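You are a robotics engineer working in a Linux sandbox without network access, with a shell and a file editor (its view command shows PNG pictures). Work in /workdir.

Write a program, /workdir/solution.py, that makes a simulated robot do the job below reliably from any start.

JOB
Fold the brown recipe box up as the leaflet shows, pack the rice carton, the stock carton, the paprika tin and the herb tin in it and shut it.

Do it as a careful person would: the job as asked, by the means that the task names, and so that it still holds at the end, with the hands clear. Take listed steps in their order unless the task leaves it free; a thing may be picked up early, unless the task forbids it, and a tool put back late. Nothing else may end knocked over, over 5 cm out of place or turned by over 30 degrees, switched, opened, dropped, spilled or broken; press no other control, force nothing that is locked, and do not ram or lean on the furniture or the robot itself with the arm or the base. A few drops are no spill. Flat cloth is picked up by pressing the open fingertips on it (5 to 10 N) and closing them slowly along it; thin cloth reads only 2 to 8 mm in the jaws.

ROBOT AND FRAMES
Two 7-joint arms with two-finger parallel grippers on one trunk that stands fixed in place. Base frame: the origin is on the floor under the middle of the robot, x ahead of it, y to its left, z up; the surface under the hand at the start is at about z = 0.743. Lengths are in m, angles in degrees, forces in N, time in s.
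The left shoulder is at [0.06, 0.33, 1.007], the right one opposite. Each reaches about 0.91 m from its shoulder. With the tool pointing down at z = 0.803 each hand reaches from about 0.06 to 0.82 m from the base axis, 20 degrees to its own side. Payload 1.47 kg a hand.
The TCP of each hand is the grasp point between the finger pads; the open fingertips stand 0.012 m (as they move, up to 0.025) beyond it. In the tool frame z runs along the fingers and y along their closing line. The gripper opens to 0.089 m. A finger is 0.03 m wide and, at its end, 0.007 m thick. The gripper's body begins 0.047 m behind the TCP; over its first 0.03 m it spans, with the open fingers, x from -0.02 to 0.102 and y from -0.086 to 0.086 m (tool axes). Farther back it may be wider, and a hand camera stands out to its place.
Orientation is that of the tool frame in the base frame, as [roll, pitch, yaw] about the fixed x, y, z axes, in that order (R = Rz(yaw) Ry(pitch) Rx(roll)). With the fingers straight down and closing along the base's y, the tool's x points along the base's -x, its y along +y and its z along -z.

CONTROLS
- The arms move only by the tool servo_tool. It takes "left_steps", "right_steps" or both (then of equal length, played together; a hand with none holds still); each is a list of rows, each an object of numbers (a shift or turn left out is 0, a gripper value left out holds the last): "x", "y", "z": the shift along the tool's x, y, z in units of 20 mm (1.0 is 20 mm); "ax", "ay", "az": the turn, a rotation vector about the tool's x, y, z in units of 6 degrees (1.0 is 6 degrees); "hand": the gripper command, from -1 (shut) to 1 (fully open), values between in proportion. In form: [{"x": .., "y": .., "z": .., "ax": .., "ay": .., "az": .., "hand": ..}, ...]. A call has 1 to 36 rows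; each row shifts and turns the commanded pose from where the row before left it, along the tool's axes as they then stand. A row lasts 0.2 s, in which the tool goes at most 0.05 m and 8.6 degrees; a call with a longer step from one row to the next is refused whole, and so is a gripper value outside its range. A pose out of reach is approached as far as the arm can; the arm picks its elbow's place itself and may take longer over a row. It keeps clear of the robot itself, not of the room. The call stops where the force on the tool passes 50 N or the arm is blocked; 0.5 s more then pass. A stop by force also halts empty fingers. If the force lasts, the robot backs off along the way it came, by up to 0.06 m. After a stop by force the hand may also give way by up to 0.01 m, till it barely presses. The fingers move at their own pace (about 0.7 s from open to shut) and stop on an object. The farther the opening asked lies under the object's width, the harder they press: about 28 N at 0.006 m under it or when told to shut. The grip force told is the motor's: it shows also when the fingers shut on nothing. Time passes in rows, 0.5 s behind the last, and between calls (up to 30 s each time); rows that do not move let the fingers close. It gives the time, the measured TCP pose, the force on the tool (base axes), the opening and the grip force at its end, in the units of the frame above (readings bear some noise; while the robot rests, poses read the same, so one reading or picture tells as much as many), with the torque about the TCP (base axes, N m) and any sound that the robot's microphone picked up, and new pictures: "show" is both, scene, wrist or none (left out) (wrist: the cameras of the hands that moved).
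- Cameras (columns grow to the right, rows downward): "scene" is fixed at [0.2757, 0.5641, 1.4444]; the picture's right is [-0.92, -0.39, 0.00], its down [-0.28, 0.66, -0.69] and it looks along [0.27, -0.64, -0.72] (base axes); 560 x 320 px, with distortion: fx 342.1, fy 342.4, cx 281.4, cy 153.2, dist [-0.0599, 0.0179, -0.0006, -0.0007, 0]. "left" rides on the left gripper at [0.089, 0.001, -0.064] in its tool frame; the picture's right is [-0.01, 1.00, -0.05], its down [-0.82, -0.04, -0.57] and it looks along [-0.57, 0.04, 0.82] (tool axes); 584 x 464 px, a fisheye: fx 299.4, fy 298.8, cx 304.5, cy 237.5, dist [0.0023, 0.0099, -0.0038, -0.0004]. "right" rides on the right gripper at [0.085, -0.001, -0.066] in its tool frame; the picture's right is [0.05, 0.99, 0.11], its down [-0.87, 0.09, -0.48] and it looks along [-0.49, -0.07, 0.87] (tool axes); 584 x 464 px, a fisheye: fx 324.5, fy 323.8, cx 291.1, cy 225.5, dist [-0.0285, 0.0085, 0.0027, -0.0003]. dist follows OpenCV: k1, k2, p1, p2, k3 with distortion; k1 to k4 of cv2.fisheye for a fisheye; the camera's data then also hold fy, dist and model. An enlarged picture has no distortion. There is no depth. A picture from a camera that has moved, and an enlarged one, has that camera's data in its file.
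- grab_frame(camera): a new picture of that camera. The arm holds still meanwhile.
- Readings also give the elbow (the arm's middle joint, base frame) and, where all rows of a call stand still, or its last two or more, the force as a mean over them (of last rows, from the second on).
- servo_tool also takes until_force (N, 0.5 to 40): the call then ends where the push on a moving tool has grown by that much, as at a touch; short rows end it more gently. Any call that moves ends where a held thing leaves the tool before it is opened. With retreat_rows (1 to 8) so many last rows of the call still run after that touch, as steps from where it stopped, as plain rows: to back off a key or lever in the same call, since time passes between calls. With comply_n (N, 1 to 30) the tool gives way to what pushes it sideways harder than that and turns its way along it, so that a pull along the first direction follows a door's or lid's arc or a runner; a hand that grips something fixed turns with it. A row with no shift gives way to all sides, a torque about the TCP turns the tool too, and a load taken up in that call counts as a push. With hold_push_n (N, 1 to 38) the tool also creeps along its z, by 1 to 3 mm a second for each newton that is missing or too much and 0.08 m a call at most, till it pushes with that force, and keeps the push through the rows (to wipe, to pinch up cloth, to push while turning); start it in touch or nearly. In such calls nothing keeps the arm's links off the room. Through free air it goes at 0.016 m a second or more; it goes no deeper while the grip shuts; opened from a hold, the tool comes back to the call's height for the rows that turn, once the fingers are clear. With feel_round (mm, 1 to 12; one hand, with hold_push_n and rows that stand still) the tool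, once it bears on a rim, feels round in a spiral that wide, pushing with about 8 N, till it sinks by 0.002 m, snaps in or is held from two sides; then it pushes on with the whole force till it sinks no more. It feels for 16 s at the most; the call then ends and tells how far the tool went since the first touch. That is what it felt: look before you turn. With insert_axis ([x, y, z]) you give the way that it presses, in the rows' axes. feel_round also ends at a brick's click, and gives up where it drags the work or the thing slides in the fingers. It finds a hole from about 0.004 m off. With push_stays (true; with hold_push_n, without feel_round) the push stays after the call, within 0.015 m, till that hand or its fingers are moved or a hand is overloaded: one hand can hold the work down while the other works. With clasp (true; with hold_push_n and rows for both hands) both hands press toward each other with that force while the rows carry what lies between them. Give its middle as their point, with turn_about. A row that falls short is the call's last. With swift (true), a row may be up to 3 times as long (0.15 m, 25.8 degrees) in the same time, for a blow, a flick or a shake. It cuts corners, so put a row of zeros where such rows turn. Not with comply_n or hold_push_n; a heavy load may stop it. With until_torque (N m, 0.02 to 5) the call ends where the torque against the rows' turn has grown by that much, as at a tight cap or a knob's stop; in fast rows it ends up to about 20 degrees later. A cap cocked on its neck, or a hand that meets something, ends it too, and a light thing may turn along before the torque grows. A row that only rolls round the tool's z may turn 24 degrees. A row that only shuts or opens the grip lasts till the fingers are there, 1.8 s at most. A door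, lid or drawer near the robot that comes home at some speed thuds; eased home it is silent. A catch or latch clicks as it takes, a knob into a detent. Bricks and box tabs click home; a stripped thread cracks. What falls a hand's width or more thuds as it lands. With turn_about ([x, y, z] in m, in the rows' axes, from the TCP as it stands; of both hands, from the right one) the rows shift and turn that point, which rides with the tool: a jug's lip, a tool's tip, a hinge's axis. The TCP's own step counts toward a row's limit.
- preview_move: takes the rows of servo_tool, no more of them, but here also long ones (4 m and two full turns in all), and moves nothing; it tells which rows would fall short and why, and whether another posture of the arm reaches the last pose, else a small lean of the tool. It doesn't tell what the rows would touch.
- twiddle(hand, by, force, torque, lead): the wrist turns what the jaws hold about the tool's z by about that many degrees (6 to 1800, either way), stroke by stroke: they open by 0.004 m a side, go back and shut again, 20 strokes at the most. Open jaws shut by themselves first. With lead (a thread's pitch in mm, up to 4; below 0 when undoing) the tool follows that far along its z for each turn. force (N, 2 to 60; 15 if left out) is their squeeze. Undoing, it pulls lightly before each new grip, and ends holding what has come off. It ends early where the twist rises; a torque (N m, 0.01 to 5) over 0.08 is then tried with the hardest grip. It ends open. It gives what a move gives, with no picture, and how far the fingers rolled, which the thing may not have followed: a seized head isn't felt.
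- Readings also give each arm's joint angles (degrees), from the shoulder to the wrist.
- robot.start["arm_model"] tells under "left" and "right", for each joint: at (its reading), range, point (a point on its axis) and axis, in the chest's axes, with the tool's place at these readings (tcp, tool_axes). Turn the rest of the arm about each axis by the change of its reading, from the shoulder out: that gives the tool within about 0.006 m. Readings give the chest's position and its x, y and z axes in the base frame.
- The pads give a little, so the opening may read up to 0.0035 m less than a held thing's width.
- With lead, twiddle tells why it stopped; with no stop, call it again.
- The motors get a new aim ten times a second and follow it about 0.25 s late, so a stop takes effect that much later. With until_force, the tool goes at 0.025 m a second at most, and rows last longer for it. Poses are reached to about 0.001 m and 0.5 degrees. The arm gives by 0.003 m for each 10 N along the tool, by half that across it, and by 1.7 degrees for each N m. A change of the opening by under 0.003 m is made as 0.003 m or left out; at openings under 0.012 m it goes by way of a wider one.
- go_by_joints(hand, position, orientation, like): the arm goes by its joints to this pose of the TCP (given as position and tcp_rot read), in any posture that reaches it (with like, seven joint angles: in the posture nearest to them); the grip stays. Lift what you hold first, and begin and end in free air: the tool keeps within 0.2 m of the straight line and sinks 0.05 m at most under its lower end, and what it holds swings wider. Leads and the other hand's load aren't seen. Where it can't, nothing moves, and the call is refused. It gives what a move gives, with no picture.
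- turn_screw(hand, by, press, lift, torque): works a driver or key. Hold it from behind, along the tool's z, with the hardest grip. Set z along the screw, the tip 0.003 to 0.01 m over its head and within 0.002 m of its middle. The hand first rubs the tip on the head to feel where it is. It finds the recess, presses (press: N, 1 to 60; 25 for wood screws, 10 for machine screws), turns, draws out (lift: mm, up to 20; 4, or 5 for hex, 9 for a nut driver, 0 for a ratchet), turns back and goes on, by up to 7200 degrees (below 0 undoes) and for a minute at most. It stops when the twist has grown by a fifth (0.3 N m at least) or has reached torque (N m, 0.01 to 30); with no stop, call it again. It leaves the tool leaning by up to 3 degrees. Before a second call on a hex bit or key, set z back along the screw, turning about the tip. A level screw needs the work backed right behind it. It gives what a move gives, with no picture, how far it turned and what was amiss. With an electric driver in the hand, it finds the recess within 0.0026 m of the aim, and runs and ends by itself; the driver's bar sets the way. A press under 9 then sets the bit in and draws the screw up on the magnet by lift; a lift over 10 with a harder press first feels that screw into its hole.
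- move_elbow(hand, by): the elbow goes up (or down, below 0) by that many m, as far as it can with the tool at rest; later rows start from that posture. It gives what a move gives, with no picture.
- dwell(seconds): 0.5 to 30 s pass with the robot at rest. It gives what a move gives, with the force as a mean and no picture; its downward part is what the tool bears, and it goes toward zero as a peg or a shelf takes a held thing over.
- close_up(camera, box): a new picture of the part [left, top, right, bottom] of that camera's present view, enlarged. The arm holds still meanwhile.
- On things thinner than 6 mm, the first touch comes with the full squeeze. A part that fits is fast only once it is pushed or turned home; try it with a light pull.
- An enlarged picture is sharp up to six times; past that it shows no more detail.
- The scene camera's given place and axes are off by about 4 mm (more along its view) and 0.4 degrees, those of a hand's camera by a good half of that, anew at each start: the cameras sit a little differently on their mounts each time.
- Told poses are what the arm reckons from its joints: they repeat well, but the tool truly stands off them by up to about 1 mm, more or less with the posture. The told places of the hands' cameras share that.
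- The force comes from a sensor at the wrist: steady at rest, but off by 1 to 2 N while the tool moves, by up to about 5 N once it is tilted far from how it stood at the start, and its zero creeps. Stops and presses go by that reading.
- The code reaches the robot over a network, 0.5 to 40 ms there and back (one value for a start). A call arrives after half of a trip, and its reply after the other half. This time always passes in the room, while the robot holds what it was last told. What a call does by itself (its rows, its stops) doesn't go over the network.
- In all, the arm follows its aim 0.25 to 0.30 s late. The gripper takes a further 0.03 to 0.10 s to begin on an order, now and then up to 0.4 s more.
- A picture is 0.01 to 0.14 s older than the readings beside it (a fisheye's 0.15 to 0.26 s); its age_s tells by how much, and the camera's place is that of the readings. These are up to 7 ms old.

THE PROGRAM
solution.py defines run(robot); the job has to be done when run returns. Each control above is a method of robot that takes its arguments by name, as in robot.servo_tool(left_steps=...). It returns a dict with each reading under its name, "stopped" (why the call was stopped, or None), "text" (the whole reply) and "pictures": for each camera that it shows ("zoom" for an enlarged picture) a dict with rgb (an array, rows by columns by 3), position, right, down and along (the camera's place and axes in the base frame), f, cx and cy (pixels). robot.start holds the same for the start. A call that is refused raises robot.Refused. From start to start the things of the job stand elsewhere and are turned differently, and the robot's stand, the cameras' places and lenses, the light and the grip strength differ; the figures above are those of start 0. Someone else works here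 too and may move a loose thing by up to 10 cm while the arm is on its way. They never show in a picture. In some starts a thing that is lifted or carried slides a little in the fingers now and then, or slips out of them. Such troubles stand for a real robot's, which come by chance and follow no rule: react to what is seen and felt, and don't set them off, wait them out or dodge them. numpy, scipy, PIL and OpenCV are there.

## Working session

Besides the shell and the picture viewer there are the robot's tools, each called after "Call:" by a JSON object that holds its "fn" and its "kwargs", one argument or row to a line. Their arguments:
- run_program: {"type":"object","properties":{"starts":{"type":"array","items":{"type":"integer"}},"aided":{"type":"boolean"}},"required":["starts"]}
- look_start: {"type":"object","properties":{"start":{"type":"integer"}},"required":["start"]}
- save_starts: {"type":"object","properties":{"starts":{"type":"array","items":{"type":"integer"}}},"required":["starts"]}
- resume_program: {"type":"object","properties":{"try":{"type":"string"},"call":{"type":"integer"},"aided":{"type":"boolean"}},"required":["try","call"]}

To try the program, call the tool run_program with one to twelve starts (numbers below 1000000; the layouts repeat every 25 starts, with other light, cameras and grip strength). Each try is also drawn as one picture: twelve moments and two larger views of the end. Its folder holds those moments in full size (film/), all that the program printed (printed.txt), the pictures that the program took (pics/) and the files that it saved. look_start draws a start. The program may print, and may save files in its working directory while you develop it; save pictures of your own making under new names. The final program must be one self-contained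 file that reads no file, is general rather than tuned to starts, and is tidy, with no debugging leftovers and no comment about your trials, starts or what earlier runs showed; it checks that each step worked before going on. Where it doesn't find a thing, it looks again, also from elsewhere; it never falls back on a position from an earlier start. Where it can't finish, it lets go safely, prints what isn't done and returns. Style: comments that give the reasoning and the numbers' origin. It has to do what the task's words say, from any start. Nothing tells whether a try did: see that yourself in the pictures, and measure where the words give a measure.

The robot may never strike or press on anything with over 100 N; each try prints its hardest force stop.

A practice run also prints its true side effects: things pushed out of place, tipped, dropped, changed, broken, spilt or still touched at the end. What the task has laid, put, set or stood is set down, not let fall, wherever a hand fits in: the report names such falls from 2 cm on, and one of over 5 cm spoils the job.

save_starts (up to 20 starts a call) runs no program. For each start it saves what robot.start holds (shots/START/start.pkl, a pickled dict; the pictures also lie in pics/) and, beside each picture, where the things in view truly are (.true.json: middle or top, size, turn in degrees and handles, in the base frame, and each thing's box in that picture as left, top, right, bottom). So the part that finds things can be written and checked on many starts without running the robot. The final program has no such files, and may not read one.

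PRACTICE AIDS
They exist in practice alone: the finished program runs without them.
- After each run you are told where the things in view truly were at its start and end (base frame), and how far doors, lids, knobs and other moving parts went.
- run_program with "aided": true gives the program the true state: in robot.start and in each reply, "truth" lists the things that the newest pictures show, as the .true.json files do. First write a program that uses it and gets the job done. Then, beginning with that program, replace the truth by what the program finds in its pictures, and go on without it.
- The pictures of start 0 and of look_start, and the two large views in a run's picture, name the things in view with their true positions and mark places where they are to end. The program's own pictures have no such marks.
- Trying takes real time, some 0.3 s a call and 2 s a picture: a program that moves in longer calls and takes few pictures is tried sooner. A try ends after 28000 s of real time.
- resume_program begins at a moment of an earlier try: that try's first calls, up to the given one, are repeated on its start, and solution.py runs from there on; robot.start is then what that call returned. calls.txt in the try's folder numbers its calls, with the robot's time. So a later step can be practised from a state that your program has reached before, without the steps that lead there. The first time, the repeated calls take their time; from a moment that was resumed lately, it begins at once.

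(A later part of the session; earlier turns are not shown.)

View /tmp/m092.png

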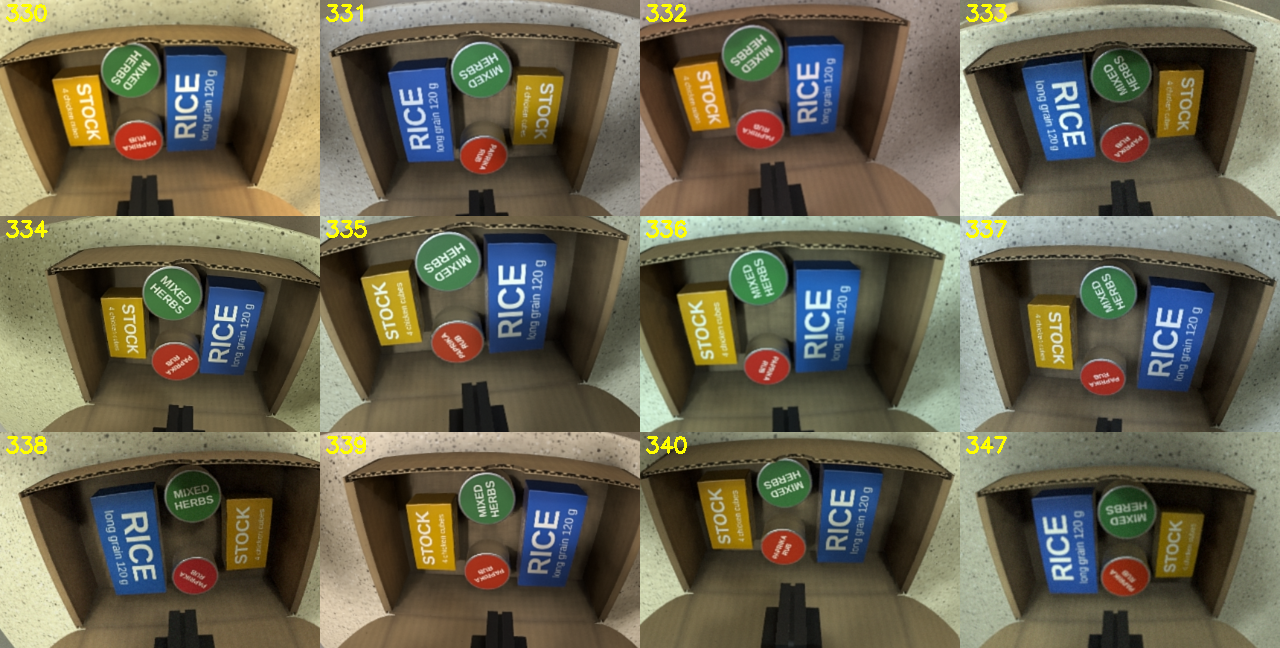

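```bash
cd /workdir && cmp solution.py runs/092_start330/solution.py && echo identical && python3 -m py_compile solution.py && echo compiles && wc -l solution.py && for d in runs/092_*; do echo "== $d: $(wc -l < $d/calls.txt) calls"; cat $d/printed.txt | tail -5; done; ls runs/092_start330
```

```text
identical
compiles
1998 solution.py
== runs/092_start330: 436 calls
The box is folded, packed and shut.
== runs/092_start331: 440 calls
The box is folded, packed and shut.
== runs/092_start332: 408 calls
The box is folded, packed and shut.
== runs/092_start333: 439 calls
The box is folded, packed and shut.
== runs/092_start334: 427 calls
The box is folded, packed and shut.
== runs/092_start335: 433 calls
The box is folded, packed and shut.
== runs/092_start336: 422 calls
The box is folded, packed and shut.
== runs/092_start337: 451 calls
The box is folded, packed and shut.
== runs/092_start338: 406 calls
The box is folded, packed and shut.
== runs/092_start339: 423 calls
The box is folded, packed and shut.
== runs/092_start340: 473 calls
The box is folded, packed and shut.
== runs/092_start347: 425 calls
The box is folded, packed and shut.
calls.txt
film
film.png
pics
printed.txt
solution.py
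```

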